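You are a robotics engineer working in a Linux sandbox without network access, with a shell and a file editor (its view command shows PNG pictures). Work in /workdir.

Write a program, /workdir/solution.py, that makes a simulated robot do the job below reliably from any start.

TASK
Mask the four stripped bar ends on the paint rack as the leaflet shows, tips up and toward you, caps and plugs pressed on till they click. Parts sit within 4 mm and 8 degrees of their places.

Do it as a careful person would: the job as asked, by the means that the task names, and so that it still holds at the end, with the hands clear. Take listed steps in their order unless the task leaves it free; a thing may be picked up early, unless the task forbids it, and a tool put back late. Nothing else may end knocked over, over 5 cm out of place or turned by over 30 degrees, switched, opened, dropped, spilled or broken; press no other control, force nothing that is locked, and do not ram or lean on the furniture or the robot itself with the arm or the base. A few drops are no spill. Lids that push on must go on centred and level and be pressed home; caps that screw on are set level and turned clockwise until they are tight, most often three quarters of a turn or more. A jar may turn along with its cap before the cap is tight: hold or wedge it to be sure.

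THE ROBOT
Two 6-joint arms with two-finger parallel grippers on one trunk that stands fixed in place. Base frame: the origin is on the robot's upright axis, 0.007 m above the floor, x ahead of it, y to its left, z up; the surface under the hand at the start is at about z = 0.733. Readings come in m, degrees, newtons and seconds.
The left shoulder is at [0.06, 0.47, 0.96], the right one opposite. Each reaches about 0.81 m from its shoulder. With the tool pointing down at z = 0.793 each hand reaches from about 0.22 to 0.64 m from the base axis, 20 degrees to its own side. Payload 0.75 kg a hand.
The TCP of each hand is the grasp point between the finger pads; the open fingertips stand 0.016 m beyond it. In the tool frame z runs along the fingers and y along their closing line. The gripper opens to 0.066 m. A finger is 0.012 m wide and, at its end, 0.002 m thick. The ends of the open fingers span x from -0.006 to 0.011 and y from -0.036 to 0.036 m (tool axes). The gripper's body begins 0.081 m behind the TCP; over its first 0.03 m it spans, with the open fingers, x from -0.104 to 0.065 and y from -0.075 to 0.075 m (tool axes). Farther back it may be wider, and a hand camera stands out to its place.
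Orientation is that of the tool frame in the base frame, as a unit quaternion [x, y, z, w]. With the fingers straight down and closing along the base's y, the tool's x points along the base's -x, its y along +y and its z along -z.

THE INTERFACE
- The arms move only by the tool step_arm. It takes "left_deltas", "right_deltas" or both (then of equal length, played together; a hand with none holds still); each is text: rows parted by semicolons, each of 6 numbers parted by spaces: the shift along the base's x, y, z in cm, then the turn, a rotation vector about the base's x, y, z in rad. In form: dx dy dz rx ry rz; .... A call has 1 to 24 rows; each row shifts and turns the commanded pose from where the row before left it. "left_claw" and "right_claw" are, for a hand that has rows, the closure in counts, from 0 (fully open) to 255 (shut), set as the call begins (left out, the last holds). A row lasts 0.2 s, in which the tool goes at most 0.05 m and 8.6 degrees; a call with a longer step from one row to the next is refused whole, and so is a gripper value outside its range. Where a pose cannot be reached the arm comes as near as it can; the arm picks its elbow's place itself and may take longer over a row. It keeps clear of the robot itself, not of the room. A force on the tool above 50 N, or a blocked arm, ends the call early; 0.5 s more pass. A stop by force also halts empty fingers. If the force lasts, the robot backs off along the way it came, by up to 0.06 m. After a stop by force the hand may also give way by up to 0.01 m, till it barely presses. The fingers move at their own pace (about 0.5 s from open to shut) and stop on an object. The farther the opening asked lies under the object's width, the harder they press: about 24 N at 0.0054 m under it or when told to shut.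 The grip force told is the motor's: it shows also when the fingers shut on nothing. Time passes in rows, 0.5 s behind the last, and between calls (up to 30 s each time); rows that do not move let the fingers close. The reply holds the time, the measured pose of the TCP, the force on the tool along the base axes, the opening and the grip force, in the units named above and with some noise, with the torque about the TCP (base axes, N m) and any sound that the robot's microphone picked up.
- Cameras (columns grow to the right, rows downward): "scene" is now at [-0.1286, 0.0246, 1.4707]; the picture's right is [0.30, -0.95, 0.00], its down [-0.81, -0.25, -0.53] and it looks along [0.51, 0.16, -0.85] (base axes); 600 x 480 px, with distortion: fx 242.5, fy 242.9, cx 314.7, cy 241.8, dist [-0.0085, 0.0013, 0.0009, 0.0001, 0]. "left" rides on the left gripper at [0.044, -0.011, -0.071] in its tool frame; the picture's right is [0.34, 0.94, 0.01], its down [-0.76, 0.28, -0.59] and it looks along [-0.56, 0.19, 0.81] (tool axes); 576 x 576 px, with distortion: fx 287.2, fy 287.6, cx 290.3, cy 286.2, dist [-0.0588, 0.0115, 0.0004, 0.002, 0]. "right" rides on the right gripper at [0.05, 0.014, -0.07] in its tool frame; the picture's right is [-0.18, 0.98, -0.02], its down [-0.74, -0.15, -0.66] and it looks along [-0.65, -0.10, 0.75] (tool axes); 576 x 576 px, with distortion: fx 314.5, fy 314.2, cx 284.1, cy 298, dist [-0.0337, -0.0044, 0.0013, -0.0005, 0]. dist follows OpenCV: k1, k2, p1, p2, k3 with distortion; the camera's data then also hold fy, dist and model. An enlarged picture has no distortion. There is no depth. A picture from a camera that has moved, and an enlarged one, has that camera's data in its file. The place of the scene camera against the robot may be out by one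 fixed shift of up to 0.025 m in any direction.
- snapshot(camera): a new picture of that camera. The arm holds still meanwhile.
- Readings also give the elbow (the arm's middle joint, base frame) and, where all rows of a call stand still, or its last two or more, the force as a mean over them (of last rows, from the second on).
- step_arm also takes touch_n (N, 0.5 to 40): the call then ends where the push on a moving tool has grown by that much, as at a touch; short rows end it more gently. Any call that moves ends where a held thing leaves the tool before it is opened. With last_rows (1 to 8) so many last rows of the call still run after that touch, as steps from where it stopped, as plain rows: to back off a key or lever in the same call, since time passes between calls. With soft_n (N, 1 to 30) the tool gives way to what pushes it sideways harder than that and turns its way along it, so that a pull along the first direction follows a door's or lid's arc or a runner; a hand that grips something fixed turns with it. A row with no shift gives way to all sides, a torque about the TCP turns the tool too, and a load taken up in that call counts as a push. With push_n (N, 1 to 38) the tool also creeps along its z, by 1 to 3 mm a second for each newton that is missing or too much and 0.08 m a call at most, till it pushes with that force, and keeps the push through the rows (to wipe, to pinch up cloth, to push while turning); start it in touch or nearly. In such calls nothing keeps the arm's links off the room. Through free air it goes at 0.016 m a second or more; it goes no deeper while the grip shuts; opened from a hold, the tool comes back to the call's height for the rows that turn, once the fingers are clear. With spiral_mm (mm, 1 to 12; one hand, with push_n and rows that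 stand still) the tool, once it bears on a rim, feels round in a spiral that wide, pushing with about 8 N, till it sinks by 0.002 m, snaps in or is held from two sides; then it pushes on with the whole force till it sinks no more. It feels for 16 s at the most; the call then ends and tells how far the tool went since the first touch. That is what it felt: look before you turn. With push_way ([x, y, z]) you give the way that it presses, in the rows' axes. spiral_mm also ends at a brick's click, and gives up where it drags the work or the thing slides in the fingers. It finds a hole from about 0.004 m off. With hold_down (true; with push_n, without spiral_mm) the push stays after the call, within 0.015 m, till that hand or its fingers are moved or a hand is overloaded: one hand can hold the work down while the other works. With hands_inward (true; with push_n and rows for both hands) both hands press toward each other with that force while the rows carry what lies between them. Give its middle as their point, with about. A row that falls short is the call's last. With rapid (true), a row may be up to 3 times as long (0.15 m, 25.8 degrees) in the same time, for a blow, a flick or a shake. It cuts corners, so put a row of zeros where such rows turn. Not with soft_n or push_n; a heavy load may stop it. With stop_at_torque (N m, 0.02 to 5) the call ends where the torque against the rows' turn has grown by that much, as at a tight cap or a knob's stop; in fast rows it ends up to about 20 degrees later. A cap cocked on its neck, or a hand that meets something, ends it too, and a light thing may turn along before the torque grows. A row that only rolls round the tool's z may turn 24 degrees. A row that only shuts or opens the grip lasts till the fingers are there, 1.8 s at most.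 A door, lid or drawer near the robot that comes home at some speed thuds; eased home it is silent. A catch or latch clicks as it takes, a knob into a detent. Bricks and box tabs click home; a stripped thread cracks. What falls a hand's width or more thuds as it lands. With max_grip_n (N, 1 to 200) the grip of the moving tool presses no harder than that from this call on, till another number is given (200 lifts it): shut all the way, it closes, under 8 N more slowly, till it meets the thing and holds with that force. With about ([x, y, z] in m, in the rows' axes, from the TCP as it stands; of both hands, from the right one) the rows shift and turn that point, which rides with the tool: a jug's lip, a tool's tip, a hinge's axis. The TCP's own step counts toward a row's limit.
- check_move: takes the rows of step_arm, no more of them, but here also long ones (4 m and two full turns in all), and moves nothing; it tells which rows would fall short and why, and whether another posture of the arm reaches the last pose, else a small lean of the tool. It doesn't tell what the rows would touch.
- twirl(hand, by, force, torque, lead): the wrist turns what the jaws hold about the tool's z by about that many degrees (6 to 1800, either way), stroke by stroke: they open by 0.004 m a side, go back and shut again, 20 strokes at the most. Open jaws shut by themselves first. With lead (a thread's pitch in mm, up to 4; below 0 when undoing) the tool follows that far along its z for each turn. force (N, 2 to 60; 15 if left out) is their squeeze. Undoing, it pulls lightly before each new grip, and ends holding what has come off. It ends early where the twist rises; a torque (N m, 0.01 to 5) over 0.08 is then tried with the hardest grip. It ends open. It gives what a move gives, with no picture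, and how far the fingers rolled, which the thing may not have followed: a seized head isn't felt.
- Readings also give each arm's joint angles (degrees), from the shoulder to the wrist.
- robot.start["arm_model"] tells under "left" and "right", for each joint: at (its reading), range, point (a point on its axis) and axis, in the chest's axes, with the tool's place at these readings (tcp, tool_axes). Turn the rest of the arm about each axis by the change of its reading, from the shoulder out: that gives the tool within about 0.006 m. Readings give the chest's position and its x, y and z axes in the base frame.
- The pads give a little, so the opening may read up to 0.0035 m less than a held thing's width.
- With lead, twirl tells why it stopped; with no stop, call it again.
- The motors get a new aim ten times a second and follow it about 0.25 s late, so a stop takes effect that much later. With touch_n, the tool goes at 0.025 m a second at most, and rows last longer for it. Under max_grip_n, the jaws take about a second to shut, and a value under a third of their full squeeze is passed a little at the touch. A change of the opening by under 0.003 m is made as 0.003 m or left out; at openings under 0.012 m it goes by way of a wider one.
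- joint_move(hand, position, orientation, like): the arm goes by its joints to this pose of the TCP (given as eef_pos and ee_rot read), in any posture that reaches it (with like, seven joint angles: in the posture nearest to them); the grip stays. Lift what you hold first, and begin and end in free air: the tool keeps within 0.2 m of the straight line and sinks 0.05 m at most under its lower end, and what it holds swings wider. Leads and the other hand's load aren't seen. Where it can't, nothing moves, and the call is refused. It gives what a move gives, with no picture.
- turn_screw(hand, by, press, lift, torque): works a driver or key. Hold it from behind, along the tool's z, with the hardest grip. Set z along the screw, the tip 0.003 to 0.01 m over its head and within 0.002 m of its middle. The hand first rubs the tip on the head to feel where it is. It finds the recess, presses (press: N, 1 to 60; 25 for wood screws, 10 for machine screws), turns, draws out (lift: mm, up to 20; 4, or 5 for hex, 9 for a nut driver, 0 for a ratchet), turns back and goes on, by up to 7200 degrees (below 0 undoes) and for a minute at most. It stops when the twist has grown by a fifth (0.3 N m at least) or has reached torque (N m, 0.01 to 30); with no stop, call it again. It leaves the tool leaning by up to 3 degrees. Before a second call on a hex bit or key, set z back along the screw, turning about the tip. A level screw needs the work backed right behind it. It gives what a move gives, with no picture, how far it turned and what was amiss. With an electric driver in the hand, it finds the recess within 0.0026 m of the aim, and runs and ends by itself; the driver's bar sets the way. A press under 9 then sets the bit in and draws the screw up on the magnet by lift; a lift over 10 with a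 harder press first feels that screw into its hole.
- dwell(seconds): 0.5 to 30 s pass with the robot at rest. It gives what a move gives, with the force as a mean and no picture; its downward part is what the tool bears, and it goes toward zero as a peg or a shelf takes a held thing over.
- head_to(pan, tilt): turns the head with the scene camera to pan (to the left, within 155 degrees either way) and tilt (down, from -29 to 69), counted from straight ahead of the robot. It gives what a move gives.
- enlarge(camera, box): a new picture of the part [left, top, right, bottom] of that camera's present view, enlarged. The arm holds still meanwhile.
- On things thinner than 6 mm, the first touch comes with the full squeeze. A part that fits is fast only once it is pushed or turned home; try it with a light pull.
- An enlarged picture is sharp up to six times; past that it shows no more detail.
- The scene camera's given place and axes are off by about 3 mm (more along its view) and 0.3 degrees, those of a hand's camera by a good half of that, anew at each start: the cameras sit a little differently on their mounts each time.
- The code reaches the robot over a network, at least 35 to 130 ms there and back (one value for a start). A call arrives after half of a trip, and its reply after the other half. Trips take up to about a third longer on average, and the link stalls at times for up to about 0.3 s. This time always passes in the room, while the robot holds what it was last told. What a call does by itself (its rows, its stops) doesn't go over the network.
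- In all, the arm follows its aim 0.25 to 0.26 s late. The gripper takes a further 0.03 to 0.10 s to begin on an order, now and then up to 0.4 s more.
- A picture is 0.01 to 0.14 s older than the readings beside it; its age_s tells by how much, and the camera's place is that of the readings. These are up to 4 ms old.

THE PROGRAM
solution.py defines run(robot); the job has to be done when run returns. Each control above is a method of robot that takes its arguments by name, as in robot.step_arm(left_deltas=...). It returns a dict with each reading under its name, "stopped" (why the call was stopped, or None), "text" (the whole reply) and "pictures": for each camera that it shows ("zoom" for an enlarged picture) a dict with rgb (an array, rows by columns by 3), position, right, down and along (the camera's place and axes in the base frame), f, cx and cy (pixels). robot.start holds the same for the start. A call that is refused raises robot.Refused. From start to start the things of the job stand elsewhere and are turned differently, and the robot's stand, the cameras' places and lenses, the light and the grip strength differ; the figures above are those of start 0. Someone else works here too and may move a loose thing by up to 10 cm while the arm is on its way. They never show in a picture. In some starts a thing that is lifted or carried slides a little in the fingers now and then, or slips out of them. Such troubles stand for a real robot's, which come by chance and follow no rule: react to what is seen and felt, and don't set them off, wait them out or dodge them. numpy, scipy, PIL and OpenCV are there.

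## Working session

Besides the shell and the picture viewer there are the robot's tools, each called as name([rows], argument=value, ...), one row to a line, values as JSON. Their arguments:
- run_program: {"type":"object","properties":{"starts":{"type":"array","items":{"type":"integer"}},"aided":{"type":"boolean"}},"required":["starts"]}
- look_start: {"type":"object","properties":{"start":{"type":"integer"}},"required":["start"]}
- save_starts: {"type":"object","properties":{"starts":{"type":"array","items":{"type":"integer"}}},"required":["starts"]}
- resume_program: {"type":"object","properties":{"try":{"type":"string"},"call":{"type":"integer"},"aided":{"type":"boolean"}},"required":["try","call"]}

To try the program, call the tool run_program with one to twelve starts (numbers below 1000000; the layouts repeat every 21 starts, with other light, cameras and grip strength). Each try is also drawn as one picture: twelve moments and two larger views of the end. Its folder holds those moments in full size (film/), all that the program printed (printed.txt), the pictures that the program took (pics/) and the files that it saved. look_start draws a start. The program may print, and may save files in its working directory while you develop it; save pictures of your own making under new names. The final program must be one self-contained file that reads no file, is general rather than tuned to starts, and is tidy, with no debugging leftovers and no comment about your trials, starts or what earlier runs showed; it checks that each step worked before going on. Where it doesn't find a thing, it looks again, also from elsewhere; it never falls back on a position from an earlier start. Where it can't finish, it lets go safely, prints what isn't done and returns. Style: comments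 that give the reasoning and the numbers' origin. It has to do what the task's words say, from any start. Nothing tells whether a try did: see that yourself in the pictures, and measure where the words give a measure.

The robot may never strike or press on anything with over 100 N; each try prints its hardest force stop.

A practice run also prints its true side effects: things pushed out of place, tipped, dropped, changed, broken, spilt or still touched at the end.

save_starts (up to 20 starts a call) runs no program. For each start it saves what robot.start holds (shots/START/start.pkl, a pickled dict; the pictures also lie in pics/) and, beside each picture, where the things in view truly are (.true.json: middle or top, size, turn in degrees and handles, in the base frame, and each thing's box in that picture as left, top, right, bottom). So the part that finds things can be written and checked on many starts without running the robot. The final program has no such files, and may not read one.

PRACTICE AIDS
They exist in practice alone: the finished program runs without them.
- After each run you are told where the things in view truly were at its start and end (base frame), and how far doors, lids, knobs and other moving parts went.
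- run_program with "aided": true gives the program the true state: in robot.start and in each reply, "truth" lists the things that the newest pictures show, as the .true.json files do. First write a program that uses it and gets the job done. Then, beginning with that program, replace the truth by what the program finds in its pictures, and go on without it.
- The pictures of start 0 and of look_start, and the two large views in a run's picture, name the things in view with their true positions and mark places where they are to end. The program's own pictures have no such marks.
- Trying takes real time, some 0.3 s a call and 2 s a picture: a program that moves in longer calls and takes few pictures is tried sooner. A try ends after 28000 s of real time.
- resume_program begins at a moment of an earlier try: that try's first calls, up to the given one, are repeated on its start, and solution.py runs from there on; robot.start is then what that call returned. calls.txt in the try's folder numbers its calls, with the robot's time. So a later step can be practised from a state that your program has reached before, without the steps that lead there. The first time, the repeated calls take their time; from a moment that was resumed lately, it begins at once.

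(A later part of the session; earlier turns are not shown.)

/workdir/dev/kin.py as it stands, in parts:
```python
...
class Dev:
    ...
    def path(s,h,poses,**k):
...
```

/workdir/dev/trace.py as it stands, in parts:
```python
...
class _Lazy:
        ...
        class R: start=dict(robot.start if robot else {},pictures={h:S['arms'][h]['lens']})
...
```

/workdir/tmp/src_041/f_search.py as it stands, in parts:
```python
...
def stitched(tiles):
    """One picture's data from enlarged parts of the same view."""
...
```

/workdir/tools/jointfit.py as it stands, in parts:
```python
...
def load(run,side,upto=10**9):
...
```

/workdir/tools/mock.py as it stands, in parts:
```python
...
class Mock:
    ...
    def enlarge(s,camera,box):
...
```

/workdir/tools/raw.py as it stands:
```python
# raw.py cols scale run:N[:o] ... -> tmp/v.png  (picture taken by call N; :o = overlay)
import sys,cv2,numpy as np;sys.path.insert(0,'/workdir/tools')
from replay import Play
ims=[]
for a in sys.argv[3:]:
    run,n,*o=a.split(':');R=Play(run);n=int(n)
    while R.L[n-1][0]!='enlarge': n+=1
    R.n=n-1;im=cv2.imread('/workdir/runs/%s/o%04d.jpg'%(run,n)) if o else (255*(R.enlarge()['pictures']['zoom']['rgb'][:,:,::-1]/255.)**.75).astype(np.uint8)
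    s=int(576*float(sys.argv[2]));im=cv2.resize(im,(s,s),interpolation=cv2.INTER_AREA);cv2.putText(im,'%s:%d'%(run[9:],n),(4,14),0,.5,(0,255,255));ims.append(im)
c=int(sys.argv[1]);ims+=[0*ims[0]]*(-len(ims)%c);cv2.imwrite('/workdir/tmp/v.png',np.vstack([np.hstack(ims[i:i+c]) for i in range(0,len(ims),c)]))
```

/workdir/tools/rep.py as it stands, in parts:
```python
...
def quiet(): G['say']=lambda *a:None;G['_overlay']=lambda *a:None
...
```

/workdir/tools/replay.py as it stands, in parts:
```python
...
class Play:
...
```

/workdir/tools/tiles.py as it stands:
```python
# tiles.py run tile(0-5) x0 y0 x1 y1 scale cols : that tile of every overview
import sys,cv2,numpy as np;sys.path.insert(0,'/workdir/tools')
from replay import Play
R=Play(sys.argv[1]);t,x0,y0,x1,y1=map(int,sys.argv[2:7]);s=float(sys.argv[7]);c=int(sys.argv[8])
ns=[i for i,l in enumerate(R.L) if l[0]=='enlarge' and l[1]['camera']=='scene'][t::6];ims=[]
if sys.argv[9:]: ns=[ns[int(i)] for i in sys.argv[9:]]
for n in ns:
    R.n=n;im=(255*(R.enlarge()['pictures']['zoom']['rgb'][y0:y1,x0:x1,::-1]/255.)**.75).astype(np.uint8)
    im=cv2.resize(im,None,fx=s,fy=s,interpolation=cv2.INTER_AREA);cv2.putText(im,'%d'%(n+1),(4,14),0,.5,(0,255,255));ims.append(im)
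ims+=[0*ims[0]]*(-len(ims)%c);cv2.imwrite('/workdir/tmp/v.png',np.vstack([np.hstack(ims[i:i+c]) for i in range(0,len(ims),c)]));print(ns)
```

View /workdir/tmp/v.png

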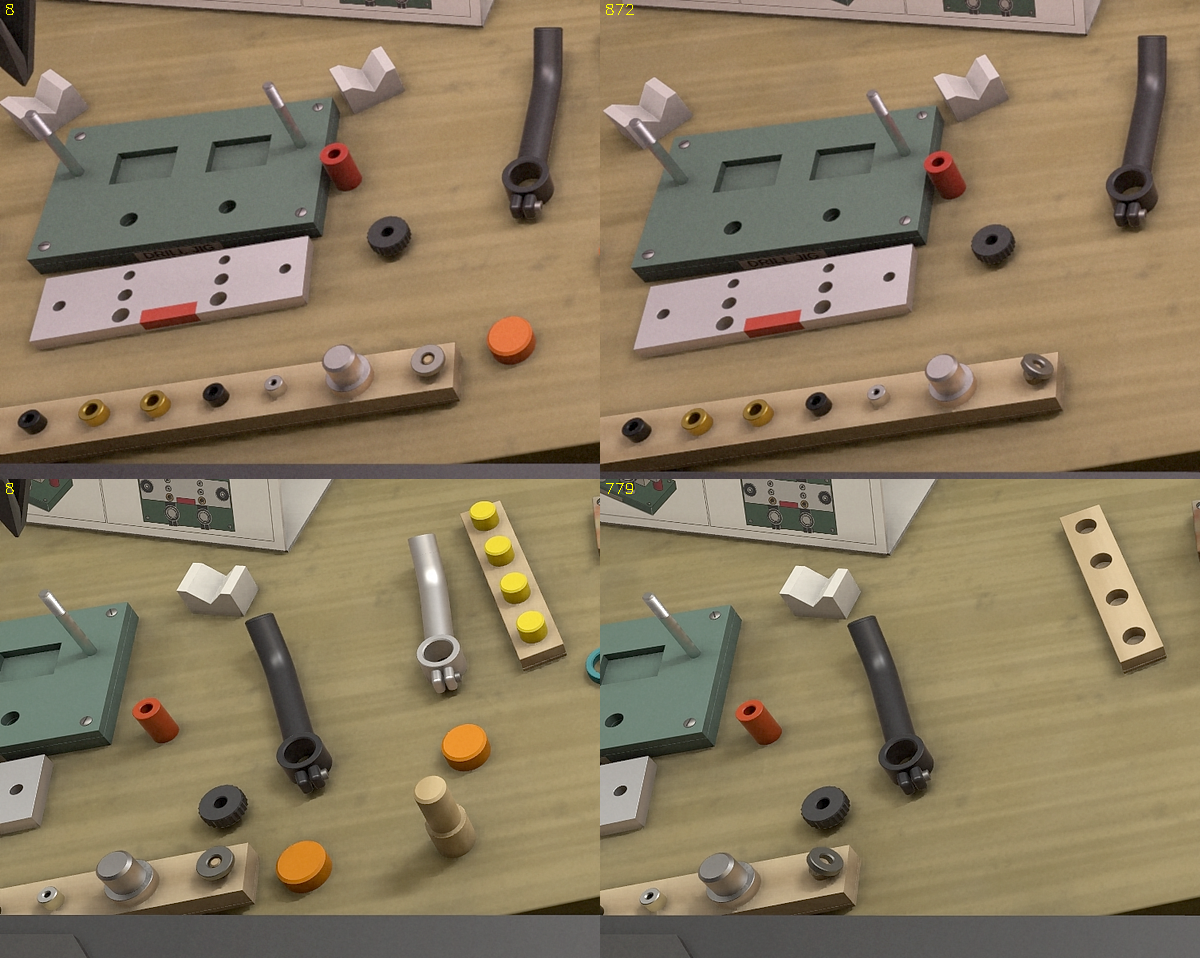

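```bash
cd /workdir && python tools/tiles.py 041_start431 3 390 310 550 410 1.0 9; cp tmp/v.png tmp/v1.png; python tools/tiles.py 041_start437 3 180 335 340 435 1.0 9; python -c "
import cv2,numpy as np;cv2.imwrite('tmp/v.png',np.vstack([cv2.imread('tmp/v1.png'),cv2.imread('tmp/v.png')]))"; grep PLAN runs/041_start431/say.txt | cut -c1-120; grep PLAN runs/041_start437/say.txt | cut -c1-120 | head -20
```

```text
[7, 163, 225, 315, 452, 646, 812, 834, 854, 871]
[7, 154, 273, 428, 511, 594, 735, 756, 778]
  31   69.0  PLAN (spindle2,carry(right 1.7 pitch 40 from [0.391 0.052 0.75 ] to [ 0.61  -0.05   0.767]),2) cpu 0.6
  60  113.3  PLAN (spindle1,carry(right 1.4 pitch 32 from [ 0.519 -0.093  0.749] to [ 0.619 -0.107  0.766]),1) cpu 0.6
  91  155.7  PLAN (spindle0,carry(right 1.3 pitch 24 from [ 0.562 -0.174  0.749] to [ 0.628 -0.165  0.766]),0) cpu 0.4
 126  203.6  PLAN (spindle3,carry(left 2.2 pitch 48 from [0.327 0.075 0.749] to [0.601 0.007 0.766]),3) cpu 0.4
 166  265.4  PLAN (collar1,carry(right 1.3 pitch 32 from [ 0.496 -0.001  0.749] to [ 0.628 -0.164  0.832]),0) cpu 0.9
 194  306.8  PLAN (collar3,carry(right 1.5 pitch 32 from [ 0.435 -0.013  0.749] to [ 0.619 -0.107  0.832]),1) cpu 0.8
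 212  334.2  PLAN (collar2,carry(right 1.8 pitch 40 from [ 0.446 -0.136  0.749] to [ 0.61  -0.05   0.832]),2) cpu 0.7
 228  358.1  PLAN (collar2,carry(right 2.1 pitch -40 from [ 0.409 -0.205  0.749] to [ 0.61  -0.05   0.832]),2) cpu 2.6
 276  433.1  PLAN (collar0,carry(right 3.2 pitch 48 from [ 0.476 -0.271  0.749] to [0.601 0.007 0.832]),3) cpu 1.0
 318  493.3  PLAN (bar2,carry(left 4.5 pitch -40 from [0.569 0.087 0.749] to [0.601 0.007 0.801]),3) cpu 0.5
 361  560.5  PLAN (bar1,carry(right 1.6 pitch -32 from [ 0.378 -0.236  0.749] to [ 0.61  -0.05   0.801]),2) cpu 0.4
 391  609.5  PLAN (bar3,carry(right 1.1 pitch 16 from [ 0.643 -0.335  0.749] to [ 0.628 -0.164  0.801]),0) cpu 0.2
 422  653.9  PLAN (bar0,carry(right 1.5 pitch 16 from [ 0.629 -0.269  0.749] to [ 0.618 -0.107  0.801]),1) cpu 0.2
 455  696.6  PLAN (cap0,carry(right 1.3 pitch 24 from [ 0.474 -0.197  0.748] to [ 0.626 -0.164  0.825]),0) cpu 1.2
 513  777.0  PLAN (cap3,carry(right 1.6 pitch 32 from [ 0.41  -0.409  0.748] to [ 0.618 -0.107  0.825]),1) cpu 0.8
 550  829.3  PLAN (cap1,carry(right 1.9 pitch 40 from [0.382 0.157 0.748] to [ 0.609 -0.05   0.825]),2) cpu 0.7
 595  889.7  PLAN (cap2,carry(left 2.2 pitch 40 from [0.311 0.225 0.748] to [0.6   0.008 0.825]),3) cpu 0.2
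 649  967.0  PLAN (plug1,carry(left 1.3 pitch 8 from [0.522 0.153 0.753] to [ 0.5   -0.004  0.827]),3) cpu 0.5
 672 1004.0  PLAN (plug2,carry(right 3.5 pitch 56 from [0.481 0.141 0.753] to [ 0.527 -0.179  0.827]),0) cpu 0.3
 703 1059.3  PLAN (plug0,carry(left 2.5 pitch 24 from [0.604 0.179 0.753] to [ 0.38  -0.07   0.748]),None) cpu 2.2
 726 1103.8  PLAN (plug0,carry(right 1.2 pitch 16 from [ 0.38  -0.071  0.748] to [ 0.518 -0.123  0.827]),1) cpu 0.3
 752 1144.7  PLAN (plug3,carry(left 2.4 pitch 16 from [0.563 0.166 0.753] to [0.37  0.05  0.748]),None) cpu 1.7
 768 1179.3  PLAN (plug3,carry(right 1.3 pitch 16 from [0.369 0.049 0.748] to [ 0.51  -0.068  0.826]),2) cpu 0.1
  30   70.0  PLAN (spindle1,carry(left 2.0 pitch 40 from [ 0.437 -0.128  0.742] to [0.602 0.049 0.76 ]),1) cpu 0.6
  57  109.4  PLAN (spindle2,carry(left 1.2 pitch 24 from [0.441 0.031 0.743] to [0.589 0.109 0.76 ]),2) cpu 0.7
  84  148.7  PLAN (spindle3,carry(left 1.2 pitch 16 from [0.278 0.258 0.743] to [0.576 0.168 0.76 ]),3) cpu 0.6
 114  194.3  PLAN (spindle0,carry(right 2.2 pitch 72 from [ 0.554 -0.228  0.743] to [ 0.614 -0.01   0.761]),0) cpu 0.4
 157  258.2  PLAN (collar1,carry(left 1.1 pitch 16 from [0.428 0.171 0.743] to [0.576 0.168 0.83 ]),3) cpu 1.4
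 193  313.7  PLAN (collar3,carry(left 1.3 pitch 24 from [0.39  0.067 0.743] to [0.589 0.109 0.83 ]),2) cpu 1.0
 213  345.6  PLAN (collar2,carry(right 2.2 pitch 48 from [ 0.479 -0.181  0.743] to [ 0.615 -0.01   0.83 ]),0) cpu 0.9
 242  395.9  PLAN (collar0,carry(left 2.8 pitch 48 from [ 0.556 -0.058  0.743] to [0.602 0.049 0.83 ]),1) cpu 0.2
 276  446.9  PLAN (cap3,carry(right 3.2 pitch 16 from [ 0.496 -0.056  0.743] to [ 0.44  -0.09   0.743]),None) cpu 1.2
 290  474.8  PLAN (bar3,carry(right 7.5 pitch 32 from [ 0.629 -0.135  0.744] to [0.602 0.049 0.798]),1) cpu 1.7
 325  525.7  PLAN (bar1,carry(left 1.2 pitch 16 from [ 0.369 -0.052  0.744] to [0.589 0.108 0.798]),2) cpu 0.3
 356  577.3  PLAN (bar0,carry(left 1.3 pitch -8 from [0.428 0.297 0.744] to [0.576 0.167 0.798]),3) cpu 0.2
 384  621.1  PLAN (bar2,carry(right 2.9 pitch -32 from [ 0.646 -0.071  0.744] to [ 0.615 -0.01   0.798]),0) cpu 0.2
 431  693.4  PLAN (cap2,carry(left 1.4 pitch 16 from [0.255 0.354 0.742] to [0.575 0.167 0.822]),3) cpu 0.6
 466  748.9  PLAN (cap1,carry(left 1.5 pitch 24 from [0.351 0.263 0.742] to [0.588 0.108 0.823]),2) cpu 0.4
 504  805.5  PLAN (cap3,carry(left 1.6 pitch 40 from [ 0.438 -0.091  0.742] to [0.601 0.049 0.823]),1) cpu 0.2
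 514  816.9  PLAN (cap3,carry(right 2.3 pitch 48 from [ 0.489 -0.125  0.743] to [ 0.614 -0.01   0.822]),0) cpu 0.6
 553  874.9  PLAN (cap0,carry(left 2.6 pitch 40 from [ 0.375 -0.147  0.742] to [0.6   0.049 0.823]),1) cpu 0.2
 597  937.9  PLAN (plug3,carry(left 1.2 pitch 8 from [0.531 0.27  0.747] to [0.486 0.086 0.826]),2) cpu 0.3
 624  980.2  PLAN (plug2,carry(left 1.2 pitch 8 from [0.451 0.229 0.748] to [0.473 0.144 0.826]),3) cpu 0.2
```

View /workdir/tmp/v.png

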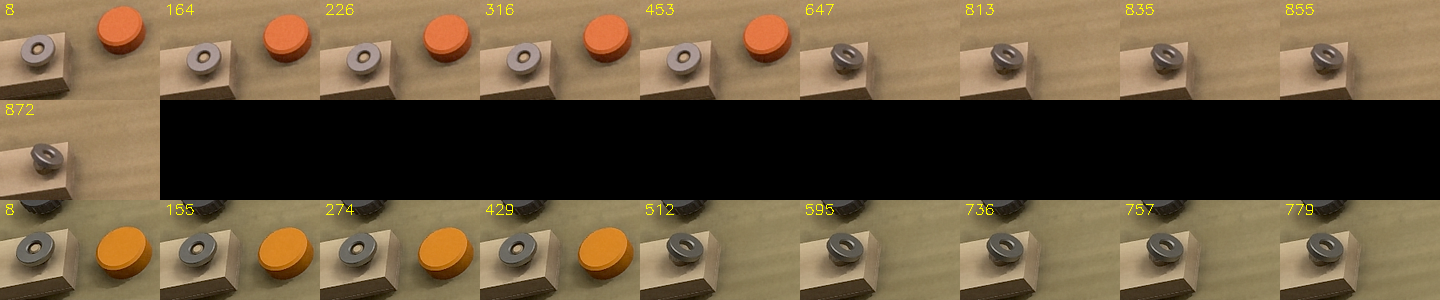

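```bash
cd /workdir && export OMP_NUM_THREADS=1 && sed -n 1,75p src/f_search.py; python tools/raw.py 2 0.9 041_start431:597 041_start437:432; cp tmp/v.png tmp/v1.png; python -c "
import cv2,numpy as np
a=[cv2.imread('runs/%s/clutter.png'%r) for r in('041_start431','041_start437')];a=np.hstack(a);v=cv2.imread('tmp/v1.png');a=cv2.resize(a,(v.shape[1],a.shape[0]*v.shape[1]//a.shape[1]),interpolation=cv2.INTER_NEAREST);cv2.imwrite('tmp/v.png',np.vstack([v,a]))"; tools/log.sh 041_start431 595 608 150 | grep -v "sight\|see "; tools/log.sh 041_start437 431 441 150 | grep -v "sight\|see "
```

```text
# ---------------------------------------------------------------- finding things

# Hue (degrees) and saturation ranges of the parts' tops, wide enough for the cameras' colour casts.
# Shape tells the parts apart; colour only rules out look-alikes such as the painted bar ends.
COLOURS = {"collar": ((140, 220), (.22, 1)), "cap": ((-5, 39), (.45, 1)), "plug": ((27, 70), (.45, 1)),
           "spindle": ((8, 55), (.15, .68)), "bar": ((-60, 300), (0, .38))}
# The circles on top of an upright part: their height and radii, and a radius with plain colour (mm).
TOP_CIRCLES = {"collar": (8.5, (16, 11.5), 14), "cap": (14, (15.5,), 7), "plug": (25.5, (10.3,), 5),
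               "spindle": (69, (9.8,), 4), "bar": (RING_HEIGHT, (16, 11), 13.5)}
# Which way is down in a part's own frame when it lies on its side: the faces of its convex hull.
ON_SIDE = {"spindle": [(1, 0, .08)], "collar": [], "cap": [EX], "plug": [EX],
           "bar": [(.075, .993, -.089), (.075, -.993, -.089)]}


def has_colour(kind, rgb, slack=0):
    """Which of these colours (... x 3) a part of that kind may have. Its shaded sides need a slack of 1."""
    hue, saturation, value = cv2.cvtColor(np.float32(rgb).reshape(-1, 1, 3) / 255, cv2.COLOR_RGB2HSV)[:, 0].T
    hue = (hue + 60) % 360 - 60
    (hue_low, hue_high), (low, high) = COLOURS[kind] + slack * np.array([[-7, 7], [-.12, .18]])
    return ((hue >= hue_low) & (hue <= hue_high) & (saturation >= low) & (saturation <= high)
            & (value > (.18 if kind == "bar" else 0)))


def shows_colour(picture, thing, pose):
    """Whether the picture has a part's colour where it would show at this pose.

    A cap or plug that could be anywhere has to have more of it: wood and its glints come close to their hues.
    """
    points = thing.shape.skin[::7]
    points = apply(pose, points[~thing.shape.hides(inverse(pose)[:3, 3], points)])
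    pixels = picture.project(points[picture.shows(points, thing)])
    share = .66 if thing.kind in CLICKING and not thing.known else .45
    return len(pixels) > 0 and has_colour(thing.kind, sample(picture.smooth, pixels), slack=1).mean() > share


def is_double(picture, kind, pose):
    """Whether what shows at this pose is mostly a known part of the same kind."""
    behind = 3 * apply(pose, SHAPES[kind].skin[::7])
    return any(isinstance(owner, Thing) and owner.kind == kind and hides(behind).mean() > .55
               for owner, _, _, hides in picture.covers)


def standing(kind, place, yaw=0.0):
    """The pose of a thing that stands upright at that place."""
    if kind == "bar":  # its ring is taller than its tube, so it tips forward a little
        return frame(place + .3 * MM * EZ, rot(EZ * yaw) @ rot(EY * 1.1 * DEG))
    return frame(place, rot(EZ * yaw))


def lying(world, kind, place, down, yaw_step):
    """The poses, at all yaws, of a part that rests on that place with `down` (own frame) downward."""
    tip = rot(unit(np.cross(down, -EZ) + 1e-9 * EY) * angle_between(np.array(down), -EZ))
    skin = world.skin(SHAPES[kind], frame(R=tip))
    centred = frame(-np.r_[skin[:, :2].mean(0), skin[:, 2].min()], tip)
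    yaws = np.arange(0, 360, yaw_step) if kind == "bar" or abs(tip[2, 2]) < .999 else [0]
    return [frame(place, rot(EZ * yaw * DEG)) @ centred for yaw in yaws]


class TopView:
    """A picture laid out on the table's plane, a pixel per mm; rows follow x and columns y."""
    CORNER, SIZE = np.array([.16, -.64]), (680, 1280)  # all that the arms can reach

    def __init__(self, world, picture):
        self.world, self.picture, self.level = world, picture, world.table
        camera = world.camera(picture)[0]
        self.eye, back = camera[:3, 3], inverse(camera)
        lens = np.r_[np.c_[np.eye(2) * picture.f, picture.centre], [EZ]]
        plane = lens @ np.c_[back[:3, 1] * MM, back[:3, 0] * MM, apply(back, np.r_[self.CORNER, self.level])]
        self.rgb, self.covered = (
            cv2.warpPerspective(image, plane, self.SIZE[::-1], flags=cv2.INTER_LINEAR | cv2.WARP_INVERSE_MAP)
            for image in (picture.rgb, picture.rgb.any(2).astype(np.uint8)))
        rows, columns = np.ogrid[:self.SIZE[0], :self.SIZE[1]]
        behind = plane[2, 0] * columns + plane[2, 1] * rows + plane[2, 2] < .02
        self.rgb[behind] = self.covered[behind] = 0
        self.field = edge_field(self.rgb)
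 595 889.7 inspect cap1 proud 0.1 home True owed 0 skew [2.3]
 595 889.7 PLAN (cap2,carry(left 2.2 pitch 40 from [0.311 0.225 0.748] to [0.6 0.008 0.825]),3) cpu 0.2
 595 889.7 pick left cap2 carry(left 2.2 pitch 40 from [0.311 0.225 0.748] to [0.6 0.008 0.825])
 596 895.5 travel right [0.3 -0.45 1.059] [2.1 1.6 6.] [-0. -0.9 0.5] q [5. -23. 112. -0. 90. 5.] cpu 0.0
 597 900.8 travel left [0.307 0.226 0.816] [-2. 0.8 -2.8] [0.2 0.5 -0.2] q [-61. 12. 143. -83. -29. 41.] cpu 0.1
 599 903.5 line [0.3064 0.2258 0.7715] [0.2 -1. 1.3] [0.2 -0.2 -0.1] F [-2.3 7.6 8.2] w 40.4/0.4
 604 909.5 settle 5 [0.8 -0.9 0.7] [0.6 0.2 -0.3] q [-61. 22. 142. -68. -31. 24.]
 605 911.1 grip 27.7 F [-0.2 1.5 12.] w 29.2/10.5
 606 913.5 line [0.3074 0.2264 0.816] [-3.4 0.7 -5.1] [-0.3 1.2 1.] F [1.2 0.9 -8.3] w 29.2/10.6
 607 913.5 held cap2 [11.5 0.2 20.3] [0.3 -0.1 -0.2] w 29.2
 607 913.5 mount left cap2 carry(left 2.2 pitch 40 from [0.311 0.225 0.748] to [0.6 0.008 0.825]) 3
 431 693.4 search_by_hand ..
 431 693.4 PLAN (cap2,carry(left 1.4 pitch 16 from [0.255 0.354 0.742] to [0.575 0.167 0.822]),3) cpu 0.6
 431 693.4 pick left cap2 carry(left 1.4 pitch 16 from [0.255 0.354 0.742] to [0.575 0.167 0.822])
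 433 703.3 travel left [0.255 0.353 0.809] [-0.3 -1.7 1.7] [-0.1 0.1 -0.2] q [-20. 6. 140. -17. 46. 143.] cpu 0.1
 435 706.0 line [0.2552 0.3538 0.7653] [0.6 -0.1 0.2] [-0.1 -0.6 0.2] F [4.7 -5.2 9.9] w 41.7/0.0
 436 707.3 settle 1 [0.7 -0.5 0.1] [-0.3 -0.7 0.1] q [-20. 16. 141. -22. 35. 149.]
 437 708.9 grip 29.0 F [0.5 -1.2 3.7] w 30.0/8.6
 438 711.3 line [0.255 0.3544 0.8087] [-1.1 -0.5 -1.7] [-0.1 0.3 0.] F [-2.3 -1. -11.4] w 30.0/7.7
 439 711.3 held cap2 [5.7 0. 21.6] [-0.5 -0.1 0.2] w 30.0
 439 711.3 mount left cap2 carry(left 1.4 pitch 16 from [0.255 0.354 0.742] to [0.575 0.167 0.822]) 3
 441 718.5 travel left [0.574 0.168 0.871] [-0.3 -0.5 0.9] [0.1 -0.1 -0.1] q [-31. 43. 61. 1. 59. -3.] cpu 0.1
```

View /workdir/tmp/v.png

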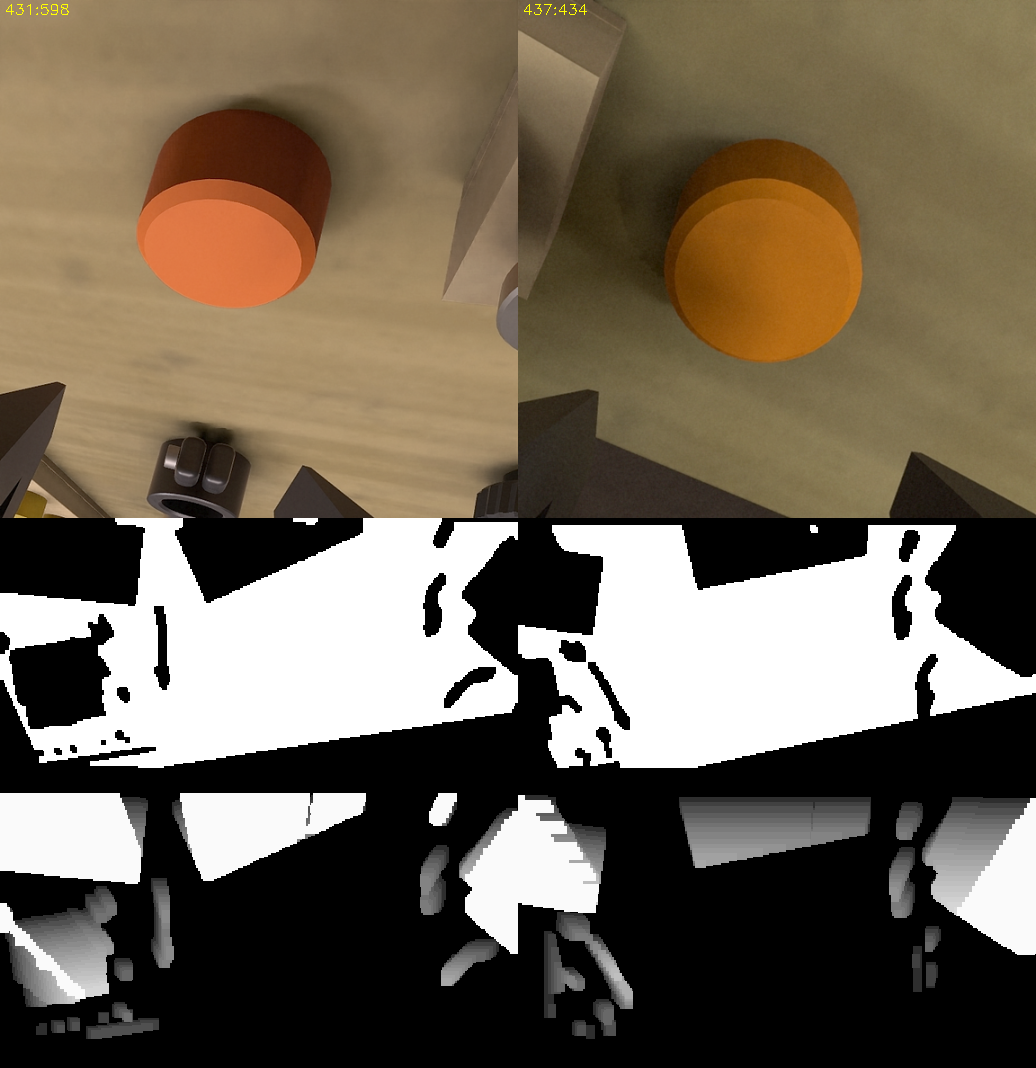

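```bash
cd /workdir && export OMP_NUM_THREADS=1 && sed -n 76,150p src/f_search.py; grep -n "def edge_field" -A22 src/d_picture.py; cat > tools/tops.py <<'E'
# first overview + world of runs -> data/top/run.pkl
import sys;sys.path.insert(0,'/workdir/tools')
from rep import *
quiet();os.makedirs('/workdir/data/top',exist_ok=True)
for run in sys.argv[1:]:
    s=sorted(glob.glob('/workdir/runs/%s/s0*.pkl'%run))[0];R=Play(run)
    n=[i for i,l in enumerate(R.L) if l[0]=='enlarge' and l[1]['camera']=='scene'][0];R.n=n
    d=stitched([R.enlarge()['pictures']['zoom'] for _ in range(6)])
    pickle.dump((pickle.load(open(s,'rb')),d),open('/workdir/data/top/%s.pkl'%run.split('start')[1],'wb'))
E
timeout 550 python -u tools/tops.py $(cd runs; ls -d 041_* 028_* 033_* 027_* 025_* | grep -v "t242\|t243"); ls data/top | wc -l
```

```text
    def magnification(self, height):
        return (self.eye[2] - self.level) / (self.eye[2] - self.level - height)

    def foot(self, column, row, height):
        """The place on the table under a point of that height which shows at this pixel."""
        shown = self.CORNER + np.array([row, column]) * MM
        return np.r_[self.eye[:2] + (shown - self.eye[:2]) / self.magnification(height), self.level]

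    def pixels(self, points):
        shown = self.eye[:2] + (points[:, :2] - self.eye[:2]) * self.magnification(points[:, 2:] - self.level)
        return (shown - self.CORNER)[:, ::-1] / MM

    def share(self, bare, points):
        """The share of these points that show against what was bare."""
        return sample(bare, self.pixels(points) * len(bare) / self.SIZE[0]).mean()

    def circles(self, kind):
        """Places where the top of an upright part of that kind seems to be, likeliest first."""
        height, radii, plain = TOP_CIRCLES[kind]
        height *= self.world.scale * MM
        size = self.world.scale * self.magnification(height)
        v, u = np.mgrid[-24:25, -24:25]
        ring = sum(np.exp(-(np.hypot(u, v) - radius * size) ** 2 / 1.5) for radius in radii)
        scores = sum(cv2.filter2D(channel, -1, wave(2 * np.arctan2(v, u)) * ring / ring.sum())
                     for channel, wave in zip(self.field, (np.cos, np.sin)))
        angle = np.arange(16) * np.pi / 8
        # Bare metal and yellow are light; that rules out holes and shadows of the same tint.
        middling = np.median(self.rgb[self.covered > 0][::50], 0)
        dimmest = {"bar": .8 * np.median(middling), "plug": middling * [1, 1, 0]}.get(kind, 0)
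        places = []
        for _, column, row in peaks(scores, .3, 4):
            colour = np.median(sample(self.rgb, [column, row] + plain * size * np.c_[np.cos(angle), np.sin(angle)]), 0)
            if has_colour(kind, colour)[0] and (colour >= dimmest).all():
                places.append(self.foot(column, row, height))
        return places

    def boards(self, half_x, half_y, height, yaws):
        """Places and yaws at which a board's top face (sizes in mm) seems to be, likeliest first."""
        height *= self.world.scale * MM
        half_x, half_y = (round(half * self.world.scale * self.magnification(height) / 2) for half in (half_x, half_y))
        cos, sin = edge_field(cv2.resize(self.rgb, None, fx=.5, fy=.5, interpolation=cv2.INTER_AREA))
        found = []
        for yaw in yaws:
            turn = cv2.getRotationMatrix2D((cos.shape[1] / 2, cos.shape[0] / 2), yaw / DEG, 1)
            upright = cv2.warpAffine(np.float32(cos * np.cos(2 * yaw) - sin * np.sin(2 * yaw)), turn,
                                     cos.shape[::-1], flags=cv2.INTER_LINEAR | cv2.WARP_INVERSE_MAP)
            ends = cv2.dilate(cv2.blur(upright, (1, 2 * half_x + 1)), np.ones((1, 2)))
            sides = cv2.dilate(cv2.blur(-upright, (2 * half_y + 1, 1)), np.ones((2, 1)))
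            edges = np.array([np.roll(ends, half_y, 1), np.roll(ends, -half_y, 1),
                              np.roll(sides, half_x, 0), np.roll(sides, -half_x, 0)])
            for score, column, row in peaks(edges.mean(0) + edges.min(0), .5, 10)[:3]:
                found.append((score, self.foot(*(2 * turn @ [column, row, 1] - .5), height), yaw))
        return [entry[1:] for entry in sorted(found, key=lambda entry: -entry[0])]

    def strays(self, kind, bare):
        """Places where something of that kind's colour shows on what was bare, likeliest first."""
        explained = np.zeros(self.SIZE, np.uint8)
        for thing in self.world.known():
            pose = self.world.pose(thing)
            points = thing.shape.skin if thing.kind in ORDER else thing.shape.edges[:, :3]
            for pixel in self.pixels(apply(pose, points * self.world.scale)).clip(-9999, 9999):
                cv2.circle(explained, (int(pixel[0]), int(pixel[1])), 5, 1, -1)
        coloured = cv2.dilate(np.uint8(has_colour(kind, self.rgb, slack=.5).reshape(self.SIZE)), np.ones((5, 5)))
        open_ground = cv2.resize(bare, self.SIZE[::-1]) & cv2.erode(self.covered, np.ones((9, 9))) & (1 - explained)
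        scores = cv2.GaussianBlur(np.hypot(*self.field) ** 2 * coloured * open_ground, (0, 0), 12)
        return [self.foot(column, row, 12 * MM) for _, column, row in peaks(scores, .03, 20)]


def clearance(world, points):
    """How high these points are over the table and the boards."""
    gap = points[:, 2].min() - world.table
    for board in world.known("rack") + world.known("holder"):
        local, size = apply(inverse(world.pose(board)), points), np.array(BOARDS[board.kind]) * world.scale * MM
        gap = (local[(abs(local[:, :2]) < size[:2] - 2.5 * MM).all(1), 2] - size[2]).min(initial=gap)
3:def edge_field(image):
4-    """Direction of the colour edge at each pixel, as (cos, sin) of twice its normal's angle.
5-
6-    The length saturates toward 1 from about 2.5 grey levels a pixel, a few times the grain,
7-    so that faint and strong edges count alike and clutter averages out to zero.
8-    """
9-    smooth = cv2.GaussianBlur(image.astype(np.float32), (0, 0), .8)
10-    gx = cv2.Sobel(smooth, -1, 1, 0, scale=1 / 8)
11-    gy = cv2.Sobel(smooth, -1, 0, 1, scale=1 / 8)
12-    xx, yy, xy = (cv2.transform(g, np.ones((1, 3))) for g in (gx * gx, gy * gy, gx * gy))
13-    norm = xx + yy + 3 * 2.5 ** 2
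14-    return (xx - yy) / norm, 2 * xy / norm
15-
16-
17-def sample(image, pixels):
18-    """Image values at pixel positions of any shape (..., 2)."""
19-    grid = pixels.reshape(len(pixels), -1, 2).astype(np.float32)
20-    values = cv2.remap(image, grid, None, cv2.INTER_LINEAR, borderMode=cv2.BORDER_REPLICATE)
21-    return values.reshape(pixels.shape[:-1] + image.shape[2:])
22-
23-
24-def peaks(scores, floor, apart):
25-    """Local maxima above floor as (score, column, row), best first."""
42
```

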